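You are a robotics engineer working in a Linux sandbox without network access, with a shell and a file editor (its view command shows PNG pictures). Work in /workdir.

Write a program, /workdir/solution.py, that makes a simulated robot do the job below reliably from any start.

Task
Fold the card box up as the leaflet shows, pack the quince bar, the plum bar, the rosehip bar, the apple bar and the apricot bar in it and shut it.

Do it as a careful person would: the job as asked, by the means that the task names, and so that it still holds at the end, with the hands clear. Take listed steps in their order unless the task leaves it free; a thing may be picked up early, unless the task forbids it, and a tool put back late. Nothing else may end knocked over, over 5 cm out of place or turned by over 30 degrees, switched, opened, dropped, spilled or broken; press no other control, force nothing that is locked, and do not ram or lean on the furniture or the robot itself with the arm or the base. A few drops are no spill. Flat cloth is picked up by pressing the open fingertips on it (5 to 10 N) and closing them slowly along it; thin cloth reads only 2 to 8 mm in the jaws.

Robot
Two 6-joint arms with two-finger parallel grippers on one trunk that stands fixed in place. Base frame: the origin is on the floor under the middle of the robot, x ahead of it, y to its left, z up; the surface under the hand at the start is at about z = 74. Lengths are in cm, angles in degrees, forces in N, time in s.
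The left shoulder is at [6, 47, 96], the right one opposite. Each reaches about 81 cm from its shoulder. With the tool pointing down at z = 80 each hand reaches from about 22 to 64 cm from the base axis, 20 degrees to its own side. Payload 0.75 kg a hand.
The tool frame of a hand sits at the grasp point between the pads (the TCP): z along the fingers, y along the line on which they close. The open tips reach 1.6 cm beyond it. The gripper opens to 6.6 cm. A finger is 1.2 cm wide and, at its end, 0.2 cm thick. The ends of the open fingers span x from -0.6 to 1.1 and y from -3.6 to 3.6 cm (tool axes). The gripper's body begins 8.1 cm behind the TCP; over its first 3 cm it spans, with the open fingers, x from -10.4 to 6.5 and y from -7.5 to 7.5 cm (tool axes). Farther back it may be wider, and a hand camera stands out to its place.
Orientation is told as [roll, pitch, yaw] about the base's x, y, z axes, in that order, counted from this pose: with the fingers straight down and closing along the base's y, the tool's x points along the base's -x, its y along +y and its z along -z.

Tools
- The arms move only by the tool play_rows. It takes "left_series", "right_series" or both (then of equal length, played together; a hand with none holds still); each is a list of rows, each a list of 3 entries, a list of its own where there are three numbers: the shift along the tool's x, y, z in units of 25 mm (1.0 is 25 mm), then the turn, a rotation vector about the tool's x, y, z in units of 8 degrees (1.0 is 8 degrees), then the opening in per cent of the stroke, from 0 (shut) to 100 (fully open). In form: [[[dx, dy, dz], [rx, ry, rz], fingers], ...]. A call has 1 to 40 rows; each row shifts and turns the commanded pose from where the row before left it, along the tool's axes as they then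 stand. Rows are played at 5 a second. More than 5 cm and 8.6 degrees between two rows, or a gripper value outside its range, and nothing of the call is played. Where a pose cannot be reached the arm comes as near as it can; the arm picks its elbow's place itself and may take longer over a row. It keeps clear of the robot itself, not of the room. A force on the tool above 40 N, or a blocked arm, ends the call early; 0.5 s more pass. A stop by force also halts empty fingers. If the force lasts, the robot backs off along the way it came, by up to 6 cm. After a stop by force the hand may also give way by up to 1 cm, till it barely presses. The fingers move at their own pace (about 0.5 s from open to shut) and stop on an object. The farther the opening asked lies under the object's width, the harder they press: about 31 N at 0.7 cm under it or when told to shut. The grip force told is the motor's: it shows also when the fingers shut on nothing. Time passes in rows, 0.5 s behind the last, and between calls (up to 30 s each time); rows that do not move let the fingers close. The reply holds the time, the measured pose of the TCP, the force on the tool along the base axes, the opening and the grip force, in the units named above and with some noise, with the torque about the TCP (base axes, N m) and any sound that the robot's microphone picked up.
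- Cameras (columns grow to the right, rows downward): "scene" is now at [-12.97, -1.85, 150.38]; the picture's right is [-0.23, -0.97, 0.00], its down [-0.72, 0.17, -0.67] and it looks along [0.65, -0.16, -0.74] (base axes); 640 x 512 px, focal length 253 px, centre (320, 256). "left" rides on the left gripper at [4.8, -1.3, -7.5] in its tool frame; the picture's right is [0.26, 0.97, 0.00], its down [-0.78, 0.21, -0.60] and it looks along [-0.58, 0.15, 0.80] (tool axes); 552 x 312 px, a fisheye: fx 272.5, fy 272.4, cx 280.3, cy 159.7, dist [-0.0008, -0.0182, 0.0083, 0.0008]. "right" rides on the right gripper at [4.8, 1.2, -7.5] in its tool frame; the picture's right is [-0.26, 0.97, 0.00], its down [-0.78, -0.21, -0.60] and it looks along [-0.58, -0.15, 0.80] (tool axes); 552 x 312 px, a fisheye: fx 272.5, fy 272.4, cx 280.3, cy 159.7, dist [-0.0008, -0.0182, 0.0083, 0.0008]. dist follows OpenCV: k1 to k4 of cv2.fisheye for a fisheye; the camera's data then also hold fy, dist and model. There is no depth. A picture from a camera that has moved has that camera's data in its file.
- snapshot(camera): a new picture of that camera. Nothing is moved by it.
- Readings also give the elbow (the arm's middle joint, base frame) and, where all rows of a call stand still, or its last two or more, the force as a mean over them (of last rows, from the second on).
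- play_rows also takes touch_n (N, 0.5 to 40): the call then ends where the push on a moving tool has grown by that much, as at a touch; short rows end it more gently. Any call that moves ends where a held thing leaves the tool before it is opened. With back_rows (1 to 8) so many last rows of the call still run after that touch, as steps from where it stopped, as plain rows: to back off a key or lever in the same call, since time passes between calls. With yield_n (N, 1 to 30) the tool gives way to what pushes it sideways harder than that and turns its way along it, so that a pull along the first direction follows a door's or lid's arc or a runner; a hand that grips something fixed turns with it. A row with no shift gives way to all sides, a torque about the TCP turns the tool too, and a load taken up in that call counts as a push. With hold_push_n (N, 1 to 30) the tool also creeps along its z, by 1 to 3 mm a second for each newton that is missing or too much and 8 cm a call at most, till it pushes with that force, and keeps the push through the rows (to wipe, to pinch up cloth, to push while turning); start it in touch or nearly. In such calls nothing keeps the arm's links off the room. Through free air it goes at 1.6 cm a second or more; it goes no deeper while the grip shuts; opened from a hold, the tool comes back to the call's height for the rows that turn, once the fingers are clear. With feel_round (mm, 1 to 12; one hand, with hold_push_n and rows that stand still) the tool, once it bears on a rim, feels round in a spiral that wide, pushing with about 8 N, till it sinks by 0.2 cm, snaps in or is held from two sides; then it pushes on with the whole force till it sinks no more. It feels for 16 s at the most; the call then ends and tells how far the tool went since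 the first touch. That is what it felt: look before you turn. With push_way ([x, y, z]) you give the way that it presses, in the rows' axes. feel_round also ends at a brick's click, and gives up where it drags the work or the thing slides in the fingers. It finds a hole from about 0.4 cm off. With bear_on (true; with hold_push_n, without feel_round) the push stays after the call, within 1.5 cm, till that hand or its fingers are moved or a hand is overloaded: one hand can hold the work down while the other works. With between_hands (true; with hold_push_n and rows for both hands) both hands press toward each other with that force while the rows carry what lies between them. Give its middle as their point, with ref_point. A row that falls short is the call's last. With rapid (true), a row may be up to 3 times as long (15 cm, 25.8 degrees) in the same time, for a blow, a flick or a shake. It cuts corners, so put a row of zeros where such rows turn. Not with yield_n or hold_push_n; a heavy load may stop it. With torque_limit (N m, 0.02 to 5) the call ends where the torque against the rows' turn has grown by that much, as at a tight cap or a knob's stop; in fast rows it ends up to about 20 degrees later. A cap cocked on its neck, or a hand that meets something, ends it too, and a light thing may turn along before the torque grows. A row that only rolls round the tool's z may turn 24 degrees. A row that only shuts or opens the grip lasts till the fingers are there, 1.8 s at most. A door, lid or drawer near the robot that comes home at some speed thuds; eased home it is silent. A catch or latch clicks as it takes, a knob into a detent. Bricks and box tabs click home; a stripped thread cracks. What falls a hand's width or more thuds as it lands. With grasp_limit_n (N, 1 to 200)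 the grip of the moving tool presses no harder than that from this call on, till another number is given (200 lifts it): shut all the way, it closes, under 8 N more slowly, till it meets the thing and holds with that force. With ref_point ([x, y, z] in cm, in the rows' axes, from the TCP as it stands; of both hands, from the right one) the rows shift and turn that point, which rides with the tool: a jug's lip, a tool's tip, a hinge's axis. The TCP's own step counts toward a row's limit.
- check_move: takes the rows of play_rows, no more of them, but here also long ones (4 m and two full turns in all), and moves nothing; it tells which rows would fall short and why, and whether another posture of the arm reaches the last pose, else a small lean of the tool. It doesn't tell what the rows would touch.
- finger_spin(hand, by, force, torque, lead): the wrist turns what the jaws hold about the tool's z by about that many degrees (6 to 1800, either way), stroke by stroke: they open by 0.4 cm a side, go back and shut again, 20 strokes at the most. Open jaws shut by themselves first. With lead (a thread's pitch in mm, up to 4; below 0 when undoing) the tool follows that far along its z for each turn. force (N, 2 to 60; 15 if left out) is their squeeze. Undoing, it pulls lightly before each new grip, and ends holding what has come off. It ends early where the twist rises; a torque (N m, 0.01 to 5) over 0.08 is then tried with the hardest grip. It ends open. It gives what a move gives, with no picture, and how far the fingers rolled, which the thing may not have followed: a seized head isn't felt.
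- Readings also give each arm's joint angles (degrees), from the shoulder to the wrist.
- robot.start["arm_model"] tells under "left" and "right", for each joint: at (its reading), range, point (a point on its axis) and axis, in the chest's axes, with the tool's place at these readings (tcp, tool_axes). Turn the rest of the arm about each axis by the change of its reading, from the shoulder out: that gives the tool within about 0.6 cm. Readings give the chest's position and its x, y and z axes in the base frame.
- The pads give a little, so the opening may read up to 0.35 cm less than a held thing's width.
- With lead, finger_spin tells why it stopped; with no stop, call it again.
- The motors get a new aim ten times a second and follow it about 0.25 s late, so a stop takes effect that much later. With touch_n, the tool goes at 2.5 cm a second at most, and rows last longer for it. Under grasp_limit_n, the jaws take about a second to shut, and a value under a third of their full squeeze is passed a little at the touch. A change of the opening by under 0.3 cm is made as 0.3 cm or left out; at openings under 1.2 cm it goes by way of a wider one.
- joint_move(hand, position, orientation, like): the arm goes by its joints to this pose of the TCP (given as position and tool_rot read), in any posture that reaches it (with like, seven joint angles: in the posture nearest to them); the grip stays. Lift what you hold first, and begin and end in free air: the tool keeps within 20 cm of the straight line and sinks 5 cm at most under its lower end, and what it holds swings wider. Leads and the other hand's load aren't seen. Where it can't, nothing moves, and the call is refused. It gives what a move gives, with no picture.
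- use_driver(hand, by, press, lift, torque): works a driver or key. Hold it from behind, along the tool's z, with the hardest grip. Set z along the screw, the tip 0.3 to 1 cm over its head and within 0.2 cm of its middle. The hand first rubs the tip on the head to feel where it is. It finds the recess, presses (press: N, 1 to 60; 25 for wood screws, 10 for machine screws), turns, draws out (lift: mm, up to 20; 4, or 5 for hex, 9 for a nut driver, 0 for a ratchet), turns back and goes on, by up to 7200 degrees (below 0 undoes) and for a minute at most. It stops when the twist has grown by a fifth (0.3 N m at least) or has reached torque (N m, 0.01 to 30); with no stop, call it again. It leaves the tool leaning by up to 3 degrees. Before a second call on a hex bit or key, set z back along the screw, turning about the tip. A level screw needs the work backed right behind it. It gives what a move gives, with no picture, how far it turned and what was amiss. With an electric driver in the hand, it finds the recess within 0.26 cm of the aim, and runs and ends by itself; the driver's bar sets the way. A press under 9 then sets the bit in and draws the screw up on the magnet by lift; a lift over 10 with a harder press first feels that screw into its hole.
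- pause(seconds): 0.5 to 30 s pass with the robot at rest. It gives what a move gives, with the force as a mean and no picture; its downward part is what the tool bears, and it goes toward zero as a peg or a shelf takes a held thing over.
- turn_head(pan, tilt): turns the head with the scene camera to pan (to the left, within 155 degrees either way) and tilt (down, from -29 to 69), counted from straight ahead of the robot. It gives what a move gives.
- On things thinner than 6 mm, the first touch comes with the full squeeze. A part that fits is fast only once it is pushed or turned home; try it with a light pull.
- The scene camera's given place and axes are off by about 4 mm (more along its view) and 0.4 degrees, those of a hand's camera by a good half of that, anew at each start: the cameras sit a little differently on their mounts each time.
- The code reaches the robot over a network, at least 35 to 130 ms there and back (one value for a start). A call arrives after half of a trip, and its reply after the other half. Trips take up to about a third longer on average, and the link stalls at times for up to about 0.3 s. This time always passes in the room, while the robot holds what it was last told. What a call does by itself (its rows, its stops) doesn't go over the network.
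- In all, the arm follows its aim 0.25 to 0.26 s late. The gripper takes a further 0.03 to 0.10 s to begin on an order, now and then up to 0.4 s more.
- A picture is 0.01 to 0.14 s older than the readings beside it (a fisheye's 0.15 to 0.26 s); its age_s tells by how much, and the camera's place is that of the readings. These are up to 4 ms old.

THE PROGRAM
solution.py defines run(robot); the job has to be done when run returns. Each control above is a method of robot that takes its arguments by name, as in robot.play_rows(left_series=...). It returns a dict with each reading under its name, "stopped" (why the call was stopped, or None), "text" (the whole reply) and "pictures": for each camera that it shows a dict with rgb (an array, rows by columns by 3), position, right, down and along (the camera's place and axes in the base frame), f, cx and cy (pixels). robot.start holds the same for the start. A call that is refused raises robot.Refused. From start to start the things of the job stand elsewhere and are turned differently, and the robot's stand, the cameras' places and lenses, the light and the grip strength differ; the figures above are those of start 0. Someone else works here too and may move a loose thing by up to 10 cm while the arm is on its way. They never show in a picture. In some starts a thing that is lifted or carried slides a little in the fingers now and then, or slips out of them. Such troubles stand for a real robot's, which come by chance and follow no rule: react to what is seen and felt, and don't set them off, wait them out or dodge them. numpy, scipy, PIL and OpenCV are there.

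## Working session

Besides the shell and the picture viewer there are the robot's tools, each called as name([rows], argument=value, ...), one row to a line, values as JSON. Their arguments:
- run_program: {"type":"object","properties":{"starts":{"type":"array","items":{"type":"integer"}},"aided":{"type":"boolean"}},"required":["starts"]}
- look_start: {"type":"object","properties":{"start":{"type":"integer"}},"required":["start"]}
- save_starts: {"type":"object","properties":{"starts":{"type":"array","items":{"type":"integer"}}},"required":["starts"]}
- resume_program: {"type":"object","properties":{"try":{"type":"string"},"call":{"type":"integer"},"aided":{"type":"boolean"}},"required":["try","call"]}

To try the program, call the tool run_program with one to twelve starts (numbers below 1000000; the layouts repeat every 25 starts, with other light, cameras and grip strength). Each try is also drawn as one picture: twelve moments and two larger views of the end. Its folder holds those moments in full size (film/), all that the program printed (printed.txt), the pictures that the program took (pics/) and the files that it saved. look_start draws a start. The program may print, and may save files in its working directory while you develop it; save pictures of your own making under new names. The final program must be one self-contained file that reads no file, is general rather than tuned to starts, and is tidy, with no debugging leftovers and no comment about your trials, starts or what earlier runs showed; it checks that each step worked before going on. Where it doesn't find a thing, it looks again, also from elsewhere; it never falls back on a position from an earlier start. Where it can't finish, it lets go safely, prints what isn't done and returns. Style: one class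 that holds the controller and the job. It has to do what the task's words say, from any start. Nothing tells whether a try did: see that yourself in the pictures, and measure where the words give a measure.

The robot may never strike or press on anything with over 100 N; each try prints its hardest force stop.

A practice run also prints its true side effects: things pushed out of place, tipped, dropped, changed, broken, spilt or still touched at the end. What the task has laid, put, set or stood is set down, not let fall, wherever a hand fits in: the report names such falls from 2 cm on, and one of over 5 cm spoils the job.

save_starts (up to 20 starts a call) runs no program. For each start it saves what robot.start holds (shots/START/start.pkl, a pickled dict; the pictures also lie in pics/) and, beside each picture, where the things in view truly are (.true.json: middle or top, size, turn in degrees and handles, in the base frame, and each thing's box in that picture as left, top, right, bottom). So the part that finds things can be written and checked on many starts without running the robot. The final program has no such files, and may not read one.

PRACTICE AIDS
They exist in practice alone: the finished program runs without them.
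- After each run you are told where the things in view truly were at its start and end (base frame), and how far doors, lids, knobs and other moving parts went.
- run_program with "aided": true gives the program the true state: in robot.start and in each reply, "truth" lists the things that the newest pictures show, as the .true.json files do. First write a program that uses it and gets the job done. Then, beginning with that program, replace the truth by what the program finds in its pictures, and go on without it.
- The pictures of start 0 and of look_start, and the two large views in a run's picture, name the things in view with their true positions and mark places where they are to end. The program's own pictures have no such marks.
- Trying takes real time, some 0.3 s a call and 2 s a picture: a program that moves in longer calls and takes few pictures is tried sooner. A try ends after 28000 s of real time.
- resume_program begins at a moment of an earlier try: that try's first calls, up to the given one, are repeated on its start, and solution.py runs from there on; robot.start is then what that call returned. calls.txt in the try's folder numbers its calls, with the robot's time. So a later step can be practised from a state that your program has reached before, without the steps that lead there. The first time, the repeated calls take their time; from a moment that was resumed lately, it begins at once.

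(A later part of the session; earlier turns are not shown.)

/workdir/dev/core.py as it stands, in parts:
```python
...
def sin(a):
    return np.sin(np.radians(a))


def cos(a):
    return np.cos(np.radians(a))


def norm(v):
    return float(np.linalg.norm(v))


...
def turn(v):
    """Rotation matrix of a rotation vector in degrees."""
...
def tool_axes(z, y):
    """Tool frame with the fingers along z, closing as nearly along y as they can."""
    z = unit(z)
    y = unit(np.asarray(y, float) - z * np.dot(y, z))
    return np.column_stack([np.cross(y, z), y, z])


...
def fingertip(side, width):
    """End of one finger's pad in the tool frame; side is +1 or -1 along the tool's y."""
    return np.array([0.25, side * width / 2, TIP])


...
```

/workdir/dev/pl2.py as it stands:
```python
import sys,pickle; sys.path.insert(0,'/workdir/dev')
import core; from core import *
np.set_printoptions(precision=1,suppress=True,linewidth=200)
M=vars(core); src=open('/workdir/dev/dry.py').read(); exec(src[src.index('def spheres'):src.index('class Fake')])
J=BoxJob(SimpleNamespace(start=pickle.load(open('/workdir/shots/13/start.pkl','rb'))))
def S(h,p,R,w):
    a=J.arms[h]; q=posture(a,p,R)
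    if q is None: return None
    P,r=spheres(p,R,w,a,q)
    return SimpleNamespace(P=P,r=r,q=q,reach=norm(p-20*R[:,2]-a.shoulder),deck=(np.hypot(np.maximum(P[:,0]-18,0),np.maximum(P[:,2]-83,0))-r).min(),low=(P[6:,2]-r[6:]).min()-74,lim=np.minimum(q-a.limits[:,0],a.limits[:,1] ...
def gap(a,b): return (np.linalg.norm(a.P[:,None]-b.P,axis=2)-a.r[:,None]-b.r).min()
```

resume_program(try="048_start13", call=113, aided=true)

```text
start 13: the program ran to its end; ended at 269 s after 12 calls; force stops 0; side effects: lt box is still touched; picture: runs/050_start13/film.png
truly, at the start (base frame, cm): card box middle [39.9, -11.9, 74.1], turned -167.0 degrees; quince bar middle [30.2, 12.1, 74.9], turned -94.0 degrees; card box inside top [40.0, -12.0, 74.3], turned -167.0 degrees; plum bar middle [52.4, 24.4, 74.9], turned -158.0 degrees; rosehip bar middle [45.9, 14.6, 74.9], turned -54.0 degrees; apple bar middle [32.7, 23.3, 74.9], turned -172.0 degrees; apricot bar middle [59.1, -1.7, 74.9], turned -130.0 degrees; card box right front ear middle [26.3, -2.9, 74.1], turned to 0.0 degrees (shut 90.0, open 0.0); card box front wall middle [37.2, -0.5, 74.1], turned to -0.0 degrees (shut 90.0, open 0.0); card box wall top middle [36.7, 1.9, 74.1], turned to 0.0 degrees (shut 90.0, open 0.0); card box right side middle [29.0, -14.5, 74.1], turned to 0.0 degrees (shut 90.0, open 0.0); card box inner wall middle [36.1, 4.1, 74.1], turned to 0.0 degrees (shut 90.0, open 0.0); card box left front ear middle [48.1, 2.3, 74.1], turned to 0.0 degrees (shut 90.0, open 0.0); card box right back ear middle [31.7, -25.8, 74.1], turned to 0.0 degrees (shut 90.0, open 0.0); card box left side middle [50.8, -9.3, 74.1], turned to 0.0 degrees (shut 90.0, open 0.0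); card box back wall middle [42.6, -23.3, 74.1], turned to -0.0 degrees (shut 90.0, open 0.0)
truly, at the end (base frame, cm): card box middle [36.9, -9.9, 74.1], turned 175.0 degrees; quince bar middle [30.2, 12.1, 74.9], turned -94.0 degrees; card box inside top [36.9, -10.1, 74.3], turned 175.0 degrees; plum bar middle [52.4, 24.4, 74.9], turned -158.0 degrees; rosehip bar middle [45.8, 14.8, 74.9], turned -52.0 degrees; apple bar middle [32.7, 23.3, 74.9], turned -172.0 degrees; apricot bar middle [59.1, -1.7, 74.9], turned -130.0 degrees; card box wall top middle [37.7, -0.6, 78.3], turned to 80.0 degrees (shut 90.0, open 0.0); card box inner wall middle [37.6, -1.0, 76.4], turned to 98.8 degrees (shut 90.0, open 0.0); card box front wall middle [37.7, -0.3, 76.2], turned to 89.4 degrees (shut 90.0, open 0.0); card box back wall middle [35.9, -21.6, 74.1], turned to 0.0 degrees (shut 90.0, open 0.0); card box left back ear middle [42.9, -19.9, 76.2], turned to 87.8 degrees (shut 90.0, open 0.0); card box right back ear middle [29.2, -18.7, 76.2], turned to 88.6 degrees (shut 90.0, open 0.0); card box left side middle [46.0, -10.7, 76.2], turned to 88.6 degrees (shut 90.0, open 0.0); card box right side middle [27.7, -9.2, 76.2], turned to 88.6 degrees (shut 90.0, open 0.0); card box right front ear middle [31.0, -0.1, 76.3], turned to 89.5 degrees (shut 90.0, open 0.0)
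truly, parts that move: card box right front ear turns from 90 (shut) to 0 (open) degrees: 0 at the start, 0 to 89.5 on the way, 89.5 at the end; card box front wall turns from 90 (shut) to 0 (open) degrees: -0 at the start, -0 to 90.6 on the way, 89.4 at the end; card box wall top turns from 90 (shut) to 0 (open) degrees: 0 at the start, 0 to 96.5 on the way, 80 at the end; card box right side turns from 90 (shut) to 0 (open) degrees: 0 at the start, 0 to 90 on the way, 88.6 at the end; card box inner wall turns from 90 (shut) to 0 (open) degrees: 0 at the start, 0 to 107.2 on the way, 98.8 at the end; card box left front ear turns from 90 (shut) to 0 (open) degrees: 0 at the start, 0 to 0 on the way, 0 at the end; card box right back ear turns from 90 (shut) to 0 (open) degrees: 0 at the start, 0 to 88.6 on the way, 88.6 at the end; card box left side turns from 90 (shut) to 0 (open) degrees: 0 at the start, 0 to 90 on the way, 88.6 at the end
116 low  l e[ 0.2 -0.2  0.2] r[0 0 0] F[-10  15   5] w2.7/2 box [36.9 -9.9  0. ] [ 0  0 -5] R=90 L=90 RB=89 LB=88 F=88 T=96 I=53
117 shut  l e[ 0.2 -0.   0.1] r[0 0 0] F[-1  8  7] w2.0/30 box [36.9 -9.9  0. ] [ 0  0 -5] R=89 L=89 RB=89 LB=88 F=90 T=86 I=74
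118 up  l e[ 0.2 -0.2  0.1] r[-1  0  0] F[ 11 -10  -2] w1.1/32 box [36.9 -9.9  0. ] [ 0  0 -5] R=88 L=88 RB=89 LB=88 F=90 T=70 I=107
119 down  l e[ 0.2 -0.1  0.1] r[-1  1  0] F[-12  25   6] w0.8/25 box [36.9 -9.9  0. ] [ 0  0 -5] R=88 L=88 RB=89 LB=88 F=91 T=74 I=106
120 up  l e[ 0.2 -0.2 -0. ] r[0 0 0] F[ 14 -13   0] w1.0/31 box [36.9 -9.9  0. ] [ 0  0 -5] R=88 L=88 RB=89 LB=88 F=90 T=74 I=106
121 down  l e[ 0.2 -0.1  0. ] r[-1  1  1] F[-12  24   6] w0.8/25 box [36.9 -9.9  0. ] [ 0  0 -5] R=89 L=89 RB=89 LB=88 F=91 T=81 I=100 heard: click, click
122 open  l e[-0.3 -0.6 -0.1] r[0 0 0] F[-4  8  3] w3.4/0 box [36.9 -9.9  0. ] [ 0  0 -5] R=89 L=89 RB=89 LB=88 F=89 T=80 I=99
125 clear  box [36.9 -9.9  0. ] [ 0  0 -5] R=89 L=89 RF=90 RB=89 LB=88 F=89 T=80 I=99
```

```bash
cd /workdir
cat > dev/model.py <<'E'

def mirrored(half):
    return half + [(-u, v) for u, v in half[::-1]]


def flipped(points):
    return [(-u, v) for u, v in points[::-1]]


SIDE = [(9.15, -9.33), (13.25, -9.33), (13.25, 9.33), (9.15, 9.33)]
FRONT_EAR = [(9.45, 9.33), (13.07, 9.33), (13.07, 12.45), (12.08, 14.48), (9.45, 14.48)]
BACK_EAR = [(9.45, -14.02), (12.07, -14.02), (13.06, -12.0), (13.06, -9.33), (9.45, -9.33)]
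WING = [(8.7, -31.5), (11.92, -30.2), (11.93, -18.0), (11.5, -16.9), (10.8, -15.65), (9.7, -14.55), (8.7, -14.1)]
# name: parent, a point of the crease, the way out from it, outline; all on the flat blank
PANELS = {
    "floor": (None, (0, 0), (0, 0), mirrored([(9.15, -9.66), (9.15, 9.67)])),
    "far side": ("floor", (9.15, 0), (1, 0), SIDE),
    "near side": ("floor", (-9.15, 0), (-1, 0), flipped(SIDE)),
    "far front ear": ("far side", (0, 9.33), (0, 1), FRONT_EAR),
    "near front ear": ("near side", (0, 9.33), (0, 1), flipped(FRONT_EAR)),
    "far back ear": ("far side", (0, -9.33), (0, -1), BACK_EAR),
    "near back ear": ("near side", (0, -9.33), (0, -1), flipped(BACK_EAR)),
    "front wall": ("floor", (0, 9.67), (0, 1), mirrored([(9.3, 9.67), (9.3, 13.77)])),
    "wall top": ("front wall", (0, 13.77), (0, 1), mirrored([(8.85, 13.77), (8.85, 14.45)])),
    "inner wall": ("wall top", (0, 14.45), (0, 1),
                   mirrored([(8.85, 14.45), (8.63, 18.25), (6.8, 18.25), (6.65, 18.53), (3.4, 18.53), (3.25, 18.25)])),
    "back wall": ("floor", (0, -9.66), (0, -1), mirrored([(9.15, -13.74), (9.15, -9.66)])),
    "lid": ("back wall", (0, -13.74), (0, -1), mirrored([(8.7, -32.1), (8.7, -13.74)])),
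    "flap": ("lid", (0, -32.1), (0, -1), mirrored([(6.98, -35.45), (8.15, -32.1)])),
    "far wing": ("lid", (8.7, 0), (1, 0), WING),
    "near wing": ("lid", (-8.7, 0), (-1, 0), flipped(WING)),
}


def frames(origin, axes, angles):
    """For each panel, the turn and shift that take points of the flat blank to where they now are."""
    placed = {}
    for name, (parent, point, out, _) in PANELS.items():
        R, t = placed.get(parent, (axes, origin))
        fold, point = turn(np.cross([*out, 0], Z) * angles.get(name, 0)), np.array([*point, 0.15])
        placed[name] = R @ fold, t + R @ (point - fold @ point)
    return placed
E
cat >> dev/pl2.py <<'E'
exec(open('/workdir/dev/model.py').read())
from matplotlib.path import Path as _P
PTS={}
for k,(_,_,_,o) in PANELS.items():
    o=np.array(o); g=np.stack(np.meshgrid(np.arange(-14,14,1.5),np.arange(-36,19,1.5)),-1).reshape(-1,2); g=g[_P(o).contains_points(g)]
    e=np.vstack([a+(b-a)*np.linspace(0,1,int(norm(b-a))+2)[:,None] for a,b in zip(o,np.roll(o,-1,0))]); g=np.vstack([g,e]); PTS[k]=np.c_[g,np.full(len(g),.15)]
BOXES=np.array([[-2.4,2.4,-7.5,7.5,-10.2,-7.3],[-11.7,-4,-2.4,2.4,-14.2,-9.4],[2,6.5,-2.2,2.2,-9.4,-7.3],[-4,3,-3,3,-24,-10],[-2.7,2.7,-3,3,-7.3,-4.5]])
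def clearance(p,R,O,B,A):
    F=frames(O,B,A); P=np.vstack([PTS[k]@F[k][0].T+F[k][1] for k in F]); P=(P-p)@R
    d=np.linalg.norm(np.maximum(np.maximum(BOXES[None,:,0::2]-P[:,None],P[:,None]-BOXES[None,:,1::2]),0),axis=2).min()
    C=np.array([[b[i],b[2+k],b[4+l]] for b in BOXES for i in(0,1) for k in(0,1) for l in(0,1)])
    return min(d,(p+C@R.T)[:,2].min()-74)
TRAY={k:90 for k in PANELS if 'side' in k or 'ear' in k or k in('front wall','wall top','inner wall')}
def pinch_on(F,name,along,r,beta,flip):
    "tool pose pinching a panel, tips r from its crease"
    _,pt,out,_=PANELS[name]; R,t=F[name]; out=np.array([*out,0.]); tan=np.abs(np.cross(out,Z))
    T=tool_axes(R@(-out*cos(beta)+tan*sin(beta)),R@Z*flip); return R@(np.array([*pt,.15])+tan*along+out*r)+t-T@fingertip(0,0),T
E
python3 -c "import matplotlib" ; cat > /tmp/s.py <<'E'
exec(open('/workdir/dev/pl2.py').read())
import itertools
def handle(O,B,lean=20):
    R=tool_axes(-Z*cos(lean)+B@X*sin(lean),B@Y); return S('left',O+B@[0,9.33,1.5]-R@fingertip(0,0),R,1)
for w in('far wing','near wing'):
  ok=[]
  for g,beta,flip,s in itertools.product((35,53,70),(0,15,30,45),(1,-1),(-24,-28)):
    A=lambda a:{**TRAY,'back wall':g,'flap':60,w:a}; O=np.array([0,0,74.])
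    c=min(clearance(*pinch_on(frames(O,np.eye(3),A(a)),w,s,1.8,beta,flip),O,np.eye(3),A(a)) for a in(15,90,136))
    if c>.5: ok.append((g,beta,flip,s,round(c,1)))
  print(w,len(ok),[o for o in ok if o[0]==53])
  out=[]
  for x,y,yaw in itertools.product((31,35,39,43),(-3,-9,-15),(-20,0,20,40)):
    O=np.array([x,y,74.]); B=turn([0,0,yaw]); L=handle(O,B)
    if L is None or L.reach>56 or L.deck<1.5: continue
    for g,beta,flip,s,c in ok:
      if s!=-24 and (g,beta,flip,-24) in [o[:4] for o in ok]: continue
      ss=[]
      for a in(15,136,55,95):
        t=S('right',*pinch_on(frames(O,B,{'back wall':g,w:a}),w,s,1.8,beta,flip),2)
        if t is None or t.reach>57 or t.q[4]<10: break
        ss.append(t)
      else:
        if np.abs(np.diff([ss[i].q for i in(0,2,3,1)],axis=0)).max()>90: continue
        m=dict(reach=56.5-max(s.reach for s in ss),deck=min(s.deck for s in ss)-1.5,lim=(min(s.lim for s in ss)-6)/3,q5=(min(s.q[4] for s in ss)-14)/3,gap=min(gap(s,L) for s in ss)-1.5)
        k=min(m,key=m.get); out.append((float(round(m[k],1)),k,x,y,yaw,'g',g,'b',beta,flip,s,float(c)))
  print(*sorted(out,key=lambda o:-o[0])[:14],sep='\n')
E
time python3 /tmp/s.py 2>&1 | sed 's/np.float64//g'
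```

```text
Traceback (most recent call last):
  File "/tmp/s.py", line 1, in <module>
    exec(open('/workdir/dev/pl2.py').read())
    ~~~~^^^^^^^^^^^^^^^^^^^^^^^^^^^^^^^^^^^^
  File "<string>", line 13, in <module>
ModuleNotFoundError: No module named 'matplotlib'Traceback (most recent call last):
  File "<string>", line 1, in <module>
    import matplotlib
ModuleNotFoundError: No module named 'matplotlib'

real	0m0.507s
user	0m0.552s
sys	0m0.068s
```

```bash
cd /workdir; ls dev; wc -l dev/*.py
```

```text
aid.py
ang.py
base.py
cal.json
calib_cache.py
core.py
dry.py
e1.py
e2.py
e3.py
e4.py
e5.py
e6.py
e7.py
e8.py
e9.py
f1.py
f2.py
f3.py
f4.py
f5.py
f6.py
f7.py
f8.py
fit0.pkl
fit0.py
fitk.py
half.npy
kin0.py
lag.py
lib0.py
lib1.py
mk.py
model.py
mosaic.py
ops.py
ops2.py
ops3.py
ops4.py
pl.py
pl2.py
plan.py
rect.py
refine.py
reg.py
reg2.py
sheet.py
   53 dev/aid.py
    8 dev/ang.py
  136 dev/base.py
   10 dev/calib_cache.py
  238 dev/core.py
   62 dev/dry.py
   23 dev/e1.py
   15 dev/e2.py
   34 dev/e3.py
   23 dev/e4.py
   39 dev/e5.py
   36 dev/e6.py
   14 dev/e7.py
   31 dev/e8.py
   34 dev/e9.py
   18 dev/f1.py
    8 dev/f2.py
    6 dev/f3.py
    9 dev/f4.py
   15 dev/f5.py
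    8 dev/f6.py
    9 dev/f7.py
   10 dev/f8.py
   74 dev/fit0.py
   21 dev/fitk.py
   21 dev/kin0.py
   15 dev/lag.py
   53 dev/lib0.py
   64 dev/lib1.py
    9 dev/mk.py
   42 dev/model.py
   21 dev/mosaic.py
   36 dev/ops.py
   30 dev/ops2.py
   54 dev/ops3.py
   24 dev/ops4.py
   39 dev/pl.py
   28 dev/pl2.py
   16 dev/plan.py
   20 dev/rect.py
   17 dev/refine.py
   41 dev/reg.py
   24 dev/reg2.py
   15 dev/sheet.py
 1503 total
```

```bash
cd /workdir; cat dev/core.py; cat dev/model.py
```

```text
"""Fold a flat card box, pack five bars in it and shut it, with two arms."""
from types import SimpleNamespace

import cv2
import numpy as np
from scipy.ndimage import map_coordinates
from scipy.spatial.transform import Rotation

X, Y, Z = np.eye(3)
HANDS = ("left", "right")
JOINTS = [0, 1, 3, 4, 5, 6]
TOOL_DOWN = np.diag([-1.0, 1.0, -1.0])
JOINT_DRAG = np.array([0.28, 0.65, 0.65, 0.15, 0.2, 0.28])   # degrees that friction holds a joint back
JOINT_SAG = np.array([0, 0.2, 0.1, 0, 0, 0])
JOINT_STIFFNESS = np.array([0.9, 4.6, 4.0, 0.22, 0.65, 0.2])  # N m per degree
STROKE = 6.6
TIP = 1.6


class Failed(Exception):
    pass


def sin(a):
    return np.sin(np.radians(a))


def cos(a):
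    return np.cos(np.radians(a))


def norm(v):
    return float(np.linalg.norm(v))


def unit(v):
    return np.asarray(v, float) / norm(v)


def turn(v):
    """Rotation matrix of a rotation vector in degrees."""
    a = np.sqrt(v[0] ** 2 + v[1] ** 2 + v[2] ** 2)
    if a < 1e-9:
        return np.eye(3)
    k = np.array([[0, -v[2], v[1]], [v[2], 0, -v[0]], [-v[1], v[0], 0]]) / a
    return np.eye(3) + sin(a) * k + (1 - cos(a)) * k @ k


def turn_of(m):
    return np.degrees(Rotation.from_matrix(m).as_rotvec())


def tool_axes(z, y):
    """Tool frame with the fingers along z, closing as nearly along y as they can."""
    z = unit(z)
    y = unit(np.asarray(y, float) - z * np.dot(y, z))
    return np.column_stack([np.cross(y, z), y, z])


def forward(arm, q):
    """Tool position, axes and Jacobian (per degree) of an ideal arm."""
    rot, shift, points, axes = np.eye(3), np.zeros(3), [], []
    for point, axis, angle in zip(arm.points, arm.axes, q - arm.q0):
        points.append(rot @ point + shift)
        axes.append(rot @ axis)
        rot = rot @ turn(axis * angle)
        shift = points[-1] - rot @ point
    p, axes = rot @ arm.p0 + shift, np.array(axes)
    return p, rot @ arm.R0, np.vstack([np.radians(np.cross(axes, p - np.array(points))).T, axes.T])


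def inverse(arm, p, R, q):
    """Joint angles near q that give this pose, or None."""
    q = np.array(q, float)
    for _ in range(40):
        p1, R1, jac = forward(arm, q)
        err = np.r_[p - p1, turn_of(R @ R1.T)]
        if np.abs(err).max() < 2e-3:
            return q
        step = np.linalg.solve(jac.T @ jac + 1e-4 * np.eye(6), jac.T @ err)
        q += step * min(1, 25 / np.abs(step).max())
    return None


def true_pose(arm, q, cal=None):
    """Where the tool really is at these joint readings: joint offsets and the mount's error applied."""
    cal = arm.cal if cal is None else cal
    p, R, _ = forward(arm, q + cal[:6])
    lean = turn(cal[15:18])
    return arm.shoulder + lean @ (p - arm.shoulder) + cal[12:15], lean @ R


def joints_for(arm, p, R, q):
    """Joint readings near q at which the tool really has this pose, or None."""
    lean = turn(arm.cal[15:18])
    q = inverse(arm, arm.shoulder + lean.T @ (p - arm.cal[12:15] - arm.shoulder), lean.T @ R, q + arm.cal[:6])
    if q is None:
        return None
    q = q - arm.cal[:6]
    return q if np.all(q > arm.limits[:, 0] + 1) and np.all(q < arm.limits[:, 1] - 1) else None


def posture(arm, p, R):
    """Joint readings for a pose, elbow up and wrist bent down, or None."""
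    wrist = p - 20 * R[:, 2] - arm.shoulder
    side = 1 if arm.name == "left" else -1
    now = arm.p0 - 20 * arm.R0[:, 2] - arm.shoulder
    swing = np.degrees(np.arctan2(wrist[1], wrist[0]) - np.arctan2(now[1], now[0]))
    q = np.array([arm.q0[0] + swing * arm.axes[0][2], 10, 90, 0, 70, 0.0])
    R1 = forward(arm, q)[1]
    tilt = np.cross(R1[:, 2], R[:, 2])
    R1 = turn(tilt / max(norm(tilt), 1e-9) * np.degrees(np.arccos(np.clip(R1[:, 2] @ R[:, 2], -1, 1)))) @ R1
    q[5] = turn_of(R1.T @ R)[2] * np.sign(arm.axes[5] @ arm.R0[:, 2])
    lean = turn(arm.cal[15:18])
    q = inverse(arm, arm.shoulder + lean.T @ (p - arm.cal[12:15] - arm.shoulder), lean.T @ R, q)
    if q is None:
        return None
    q = (q - arm.cal[:6] + 180) % 360 - 180
    return joints_for(arm, p, R, q)


def fingertip(side, width):
    """End of one finger's pad in the tool frame; side is +1 or -1 along the tool's y."""
    return np.array([0.25, side * width / 2, TIP])


class BoxJob:
    def __init__(self, robot):
        self.robot = robot
        self.reply = robot.start
        self.arms = {name: self.make_arm(name) for name in HANDS}

    # ------------------------------------------------------------------ arms

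    def make_arm(self, name):
        model, chest = self.robot.start["arm_model"][name], np.array(self.robot.start["chest position"])
        arm = SimpleNamespace(
            name=name, q0=np.array(model["at"])[JOINTS], points=np.array(model["point"])[JOINTS] + chest,
            axes=np.array([unit(model["axis"][j]) for j in JOINTS]), limits=np.array(model["range"])[JOINTS],
            p0=np.array(model["tcp"]) + chest, R0=Rotation.from_matrix(np.array(model["tool_axes"]).T).as_matrix(),
            cal=np.zeros(18), way=np.zeros(6), grip=100.0, load=np.zeros(6))
        arm.shoulder, arm.q = arm.points[1], arm.q0.copy()
        arm.sent = forward(arm, arm.q)[:2]
        return arm

    def read_joints(self, hand):
        arm = self.arms[hand]
        rough = np.array(self.reply[hand + "_joint angles"])[JOINTS]
        R = Rotation.from_euler("xyz", self.reply[hand + "_tool_rot"], degrees=True).as_matrix() @ TOOL_DOWN
        fine = inverse(arm, np.array(self.reply[hand + "_position"]), R, rough)
        return fine if fine is not None and np.abs(fine - rough).max() < 0.5 else rough

    def pose(self, hand):
        """Where the tool is."""
        return true_pose(self.arms[hand], self.read_joints(hand))

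    def aim(self, hand):
        """Where the tool was last asked to be."""
        return true_pose(self.arms[hand], self.arms[hand].q)

    def width(self, hand):
        return self.reply[hand + "_gripper_width"]

    def trace(self, hand, stops, step, swing):
        """Joints, grip and load row by row along straight lines through stops of (p, R, grip, load)."""
        arm = self.arms[hand]
        (p0, R0), grip0, load0, q, rows = self.aim(hand), arm.grip, arm.load, arm.q, []
        for stop in stops:
            p, R = np.asarray(stop[0], float), stop[1]
            grip = grip0 if len(stop) < 3 or stop[2] is None else stop[2]
            load = np.zeros(6) if len(stop) < 4 else np.r_[stop[3], np.zeros(6)][:6]
            spin = turn_of(R0.T @ R)
            count = int(max(norm(p - p0) / step, norm(spin) / swing) - 1e-3) + 1
            for t in np.arange(1, count + 1) / count:
                q = joints_for(arm, p0 + (p - p0) * t, R0 @ turn(spin * t), q)
                if q is None:
                    raise Failed(f"the {hand} hand cannot reach {np.round(p, 1)}")
                rows.append((q, grip0 + (grip - grip0) * t, load0 + (load - load0) * t))
            p0, R0, grip0, load0 = p, R, grip, load
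        return rows

    def encode(self, hand, rows):
        """Rows for play_rows; each leads by what joint friction and the expected load hold back."""
        arm, series = self.arms[hand], []
        for q, grip, load in rows:
            arm.way = np.clip(arm.way + (q - arm.q) / 0.06, -1, 1)
            jac = forward(arm, q + arm.cal[:6])[2]
            torque = np.degrees(jac[:3].T @ load[:3]) / 100 + jac[3:].T @ load[3:]
            p, R, _ = forward(arm, q + arm.way * JOINT_DRAG - JOINT_SAG + torque / JOINT_STIFFNESS)
            shift, spin = arm.sent[1].T @ (p - arm.sent[0]), turn_of(arm.sent[1].T @ R)
            part = min(1, 4.9 / max(norm(shift), 1e-9), 8.5 / max(norm(spin), 1e-9))
            series.append([list(shift * part / 2.5), list(spin * part / 8), float(np.clip(grip, 0, 100))])
            arm.sent = arm.sent[0] + arm.sent[1] @ shift * part, arm.sent[1] @ turn(spin * part)
            arm.q, arm.grip, arm.load = q, grip, load
        return series

    def play(self, rows, **options):
        """Play rows of joints for one or both hands; tells whether they all ran."""
        count = max(len(r) for r in rows.values())
        rows = {hand: r + [r[-1]] * (count - len(r)) for hand, r in rows.items()}
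        for first in range(0, count, 40):
            series = {hand + "_series": self.encode(hand, r[first:first + 40]) for hand, r in rows.items()}
            self.reply = self.robot.play_rows(**series, **options)
            if self.reply["stopped"] or "out of reach" in self.reply["text"]:
                for hand in HANDS if self.reply["stopped"] else rows:
                    arm = self.arms[hand]
                    arm.q, arm.way, arm.load = self.read_joints(hand), np.zeros(6), np.zeros(6)
                    arm.sent = forward(arm, arm.q)[:2]
                return False
        return True

    def move(self, step=2.0, swing=5.0, options=None, **stops):
        return self.play({hand: self.trace(hand, s, step, swing) for hand, s in stops.items()}, **(options or {}))

    def go(self, hand, p=None, R=None, grip=None, load=(0,), step=2.0, swing=5.0, **options):
        p0, R0 = self.aim(hand)
        return self.move(step, swing, options, **{hand: [(p0 if p is None else p, R0 if R is None else R, grip, load)]})

    def swing_rows(self, hand, p, R, grip):
        """Rows that take a hand through free air by its joints, raised where they would sag."""
        arm = self.arms[hand]
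        goal = posture(arm, p, R)
        if goal is None:
            raise Failed(f"the {hand} hand cannot reach {np.round(p, 1)}")
        p0 = self.aim(hand)[0]
        fine = [true_pose(arm, arm.q + (goal - arm.q) * t) for t in np.linspace(0, 1, 9)]
        spin = sum(norm(turn_of(a[1].T @ b[1])) for a, b in zip(fine, fine[1:]))
        count = int(max(norm(p - p0) / 3, spin / 6.5)) + 1
        rows = []
        for t in np.arange(1, count + 1) / count:
            q = arm.q + (goal - arm.q) * t
            straight = joints_for(arm, p0 + (p - p0) * t, true_pose(arm, q)[1], q)
            rows.append((q if straight is None else straight, arm.grip if grip is None else grip, np.zeros(6)))
        return rows

    def fly(self, **goals):
        return self.play({hand: self.swing_rows(hand, np.asarray(g[0], float), g[1], g[2] if len(g) > 2 else None)
                          for hand, g in goals.items()})

def mirrored(half):
    return half + [(-u, v) for u, v in half[::-1]]


def flipped(points):
    return [(-u, v) for u, v in points[::-1]]


SIDE = [(9.15, -9.33), (13.25, -9.33), (13.25, 9.33), (9.15, 9.33)]
FRONT_EAR = [(9.45, 9.33), (13.07, 9.33), (13.07, 12.45), (12.08, 14.48), (9.45, 14.48)]
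BACK_EAR = [(9.45, -14.02), (12.07, -14.02), (13.06, -12.0), (13.06, -9.33), (9.45, -9.33)]
WING = [(8.7, -31.5), (11.92, -30.2), (11.93, -18.0), (11.5, -16.9), (10.8, -15.65), (9.7, -14.55), (8.7, -14.1)]
# name: parent, a point of the crease, the way out from it, outline; all on the flat blank
PANELS = {
    "floor": (None, (0, 0), (0, 0), mirrored([(9.15, -9.66), (9.15, 9.67)])),
    "far side": ("floor", (9.15, 0), (1, 0), SIDE),
    "near side": ("floor", (-9.15, 0), (-1, 0), flipped(SIDE)),
    "far front ear": ("far side", (0, 9.33), (0, 1), FRONT_EAR),
    "near front ear": ("near side", (0, 9.33), (0, 1), flipped(FRONT_EAR)),
    "far back ear": ("far side", (0, -9.33), (0, -1), BACK_EAR),
    "near back ear": ("near side", (0, -9.33), (0, -1), flipped(BACK_EAR)),
    "front wall": ("floor", (0, 9.67), (0, 1), mirrored([(9.3, 9.67), (9.3, 13.77)])),
    "wall top": ("front wall", (0, 13.77), (0, 1), mirrored([(8.85, 13.77), (8.85, 14.45)])),
    "inner wall": ("wall top", (0, 14.45), (0, 1),
                   mirrored([(8.85, 14.45), (8.63, 18.25), (6.8, 18.25), (6.65, 18.53), (3.4, 18.53), (3.25, 18.25)])),
    "back wall": ("floor", (0, -9.66), (0, -1), mirrored([(9.15, -13.74), (9.15, -9.66)])),
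    "lid": ("back wall", (0, -13.74), (0, -1), mirrored([(8.7, -32.1), (8.7, -13.74)])),
    "flap": ("lid", (0, -32.1), (0, -1), mirrored([(6.98, -35.45), (8.15, -32.1)])),
    "far wing": ("lid", (8.7, 0), (1, 0), WING),
    "near wing": ("lid", (-8.7, 0), (-1, 0), flipped(WING)),
}


def frames(origin, axes, angles):
    """For each panel, the turn and shift that take points of the flat blank to where they now are."""
    placed = {}
    for name, (parent, point, out, _) in PANELS.items():
        R, t = placed.get(parent, (axes, origin))
        fold, point = turn(np.cross([*out, 0], Z) * angles.get(name, 0)), np.array([*point, 0.15])
        placed[name] = R @ fold, t + R @ (point - fold @ point)
    return placed
```

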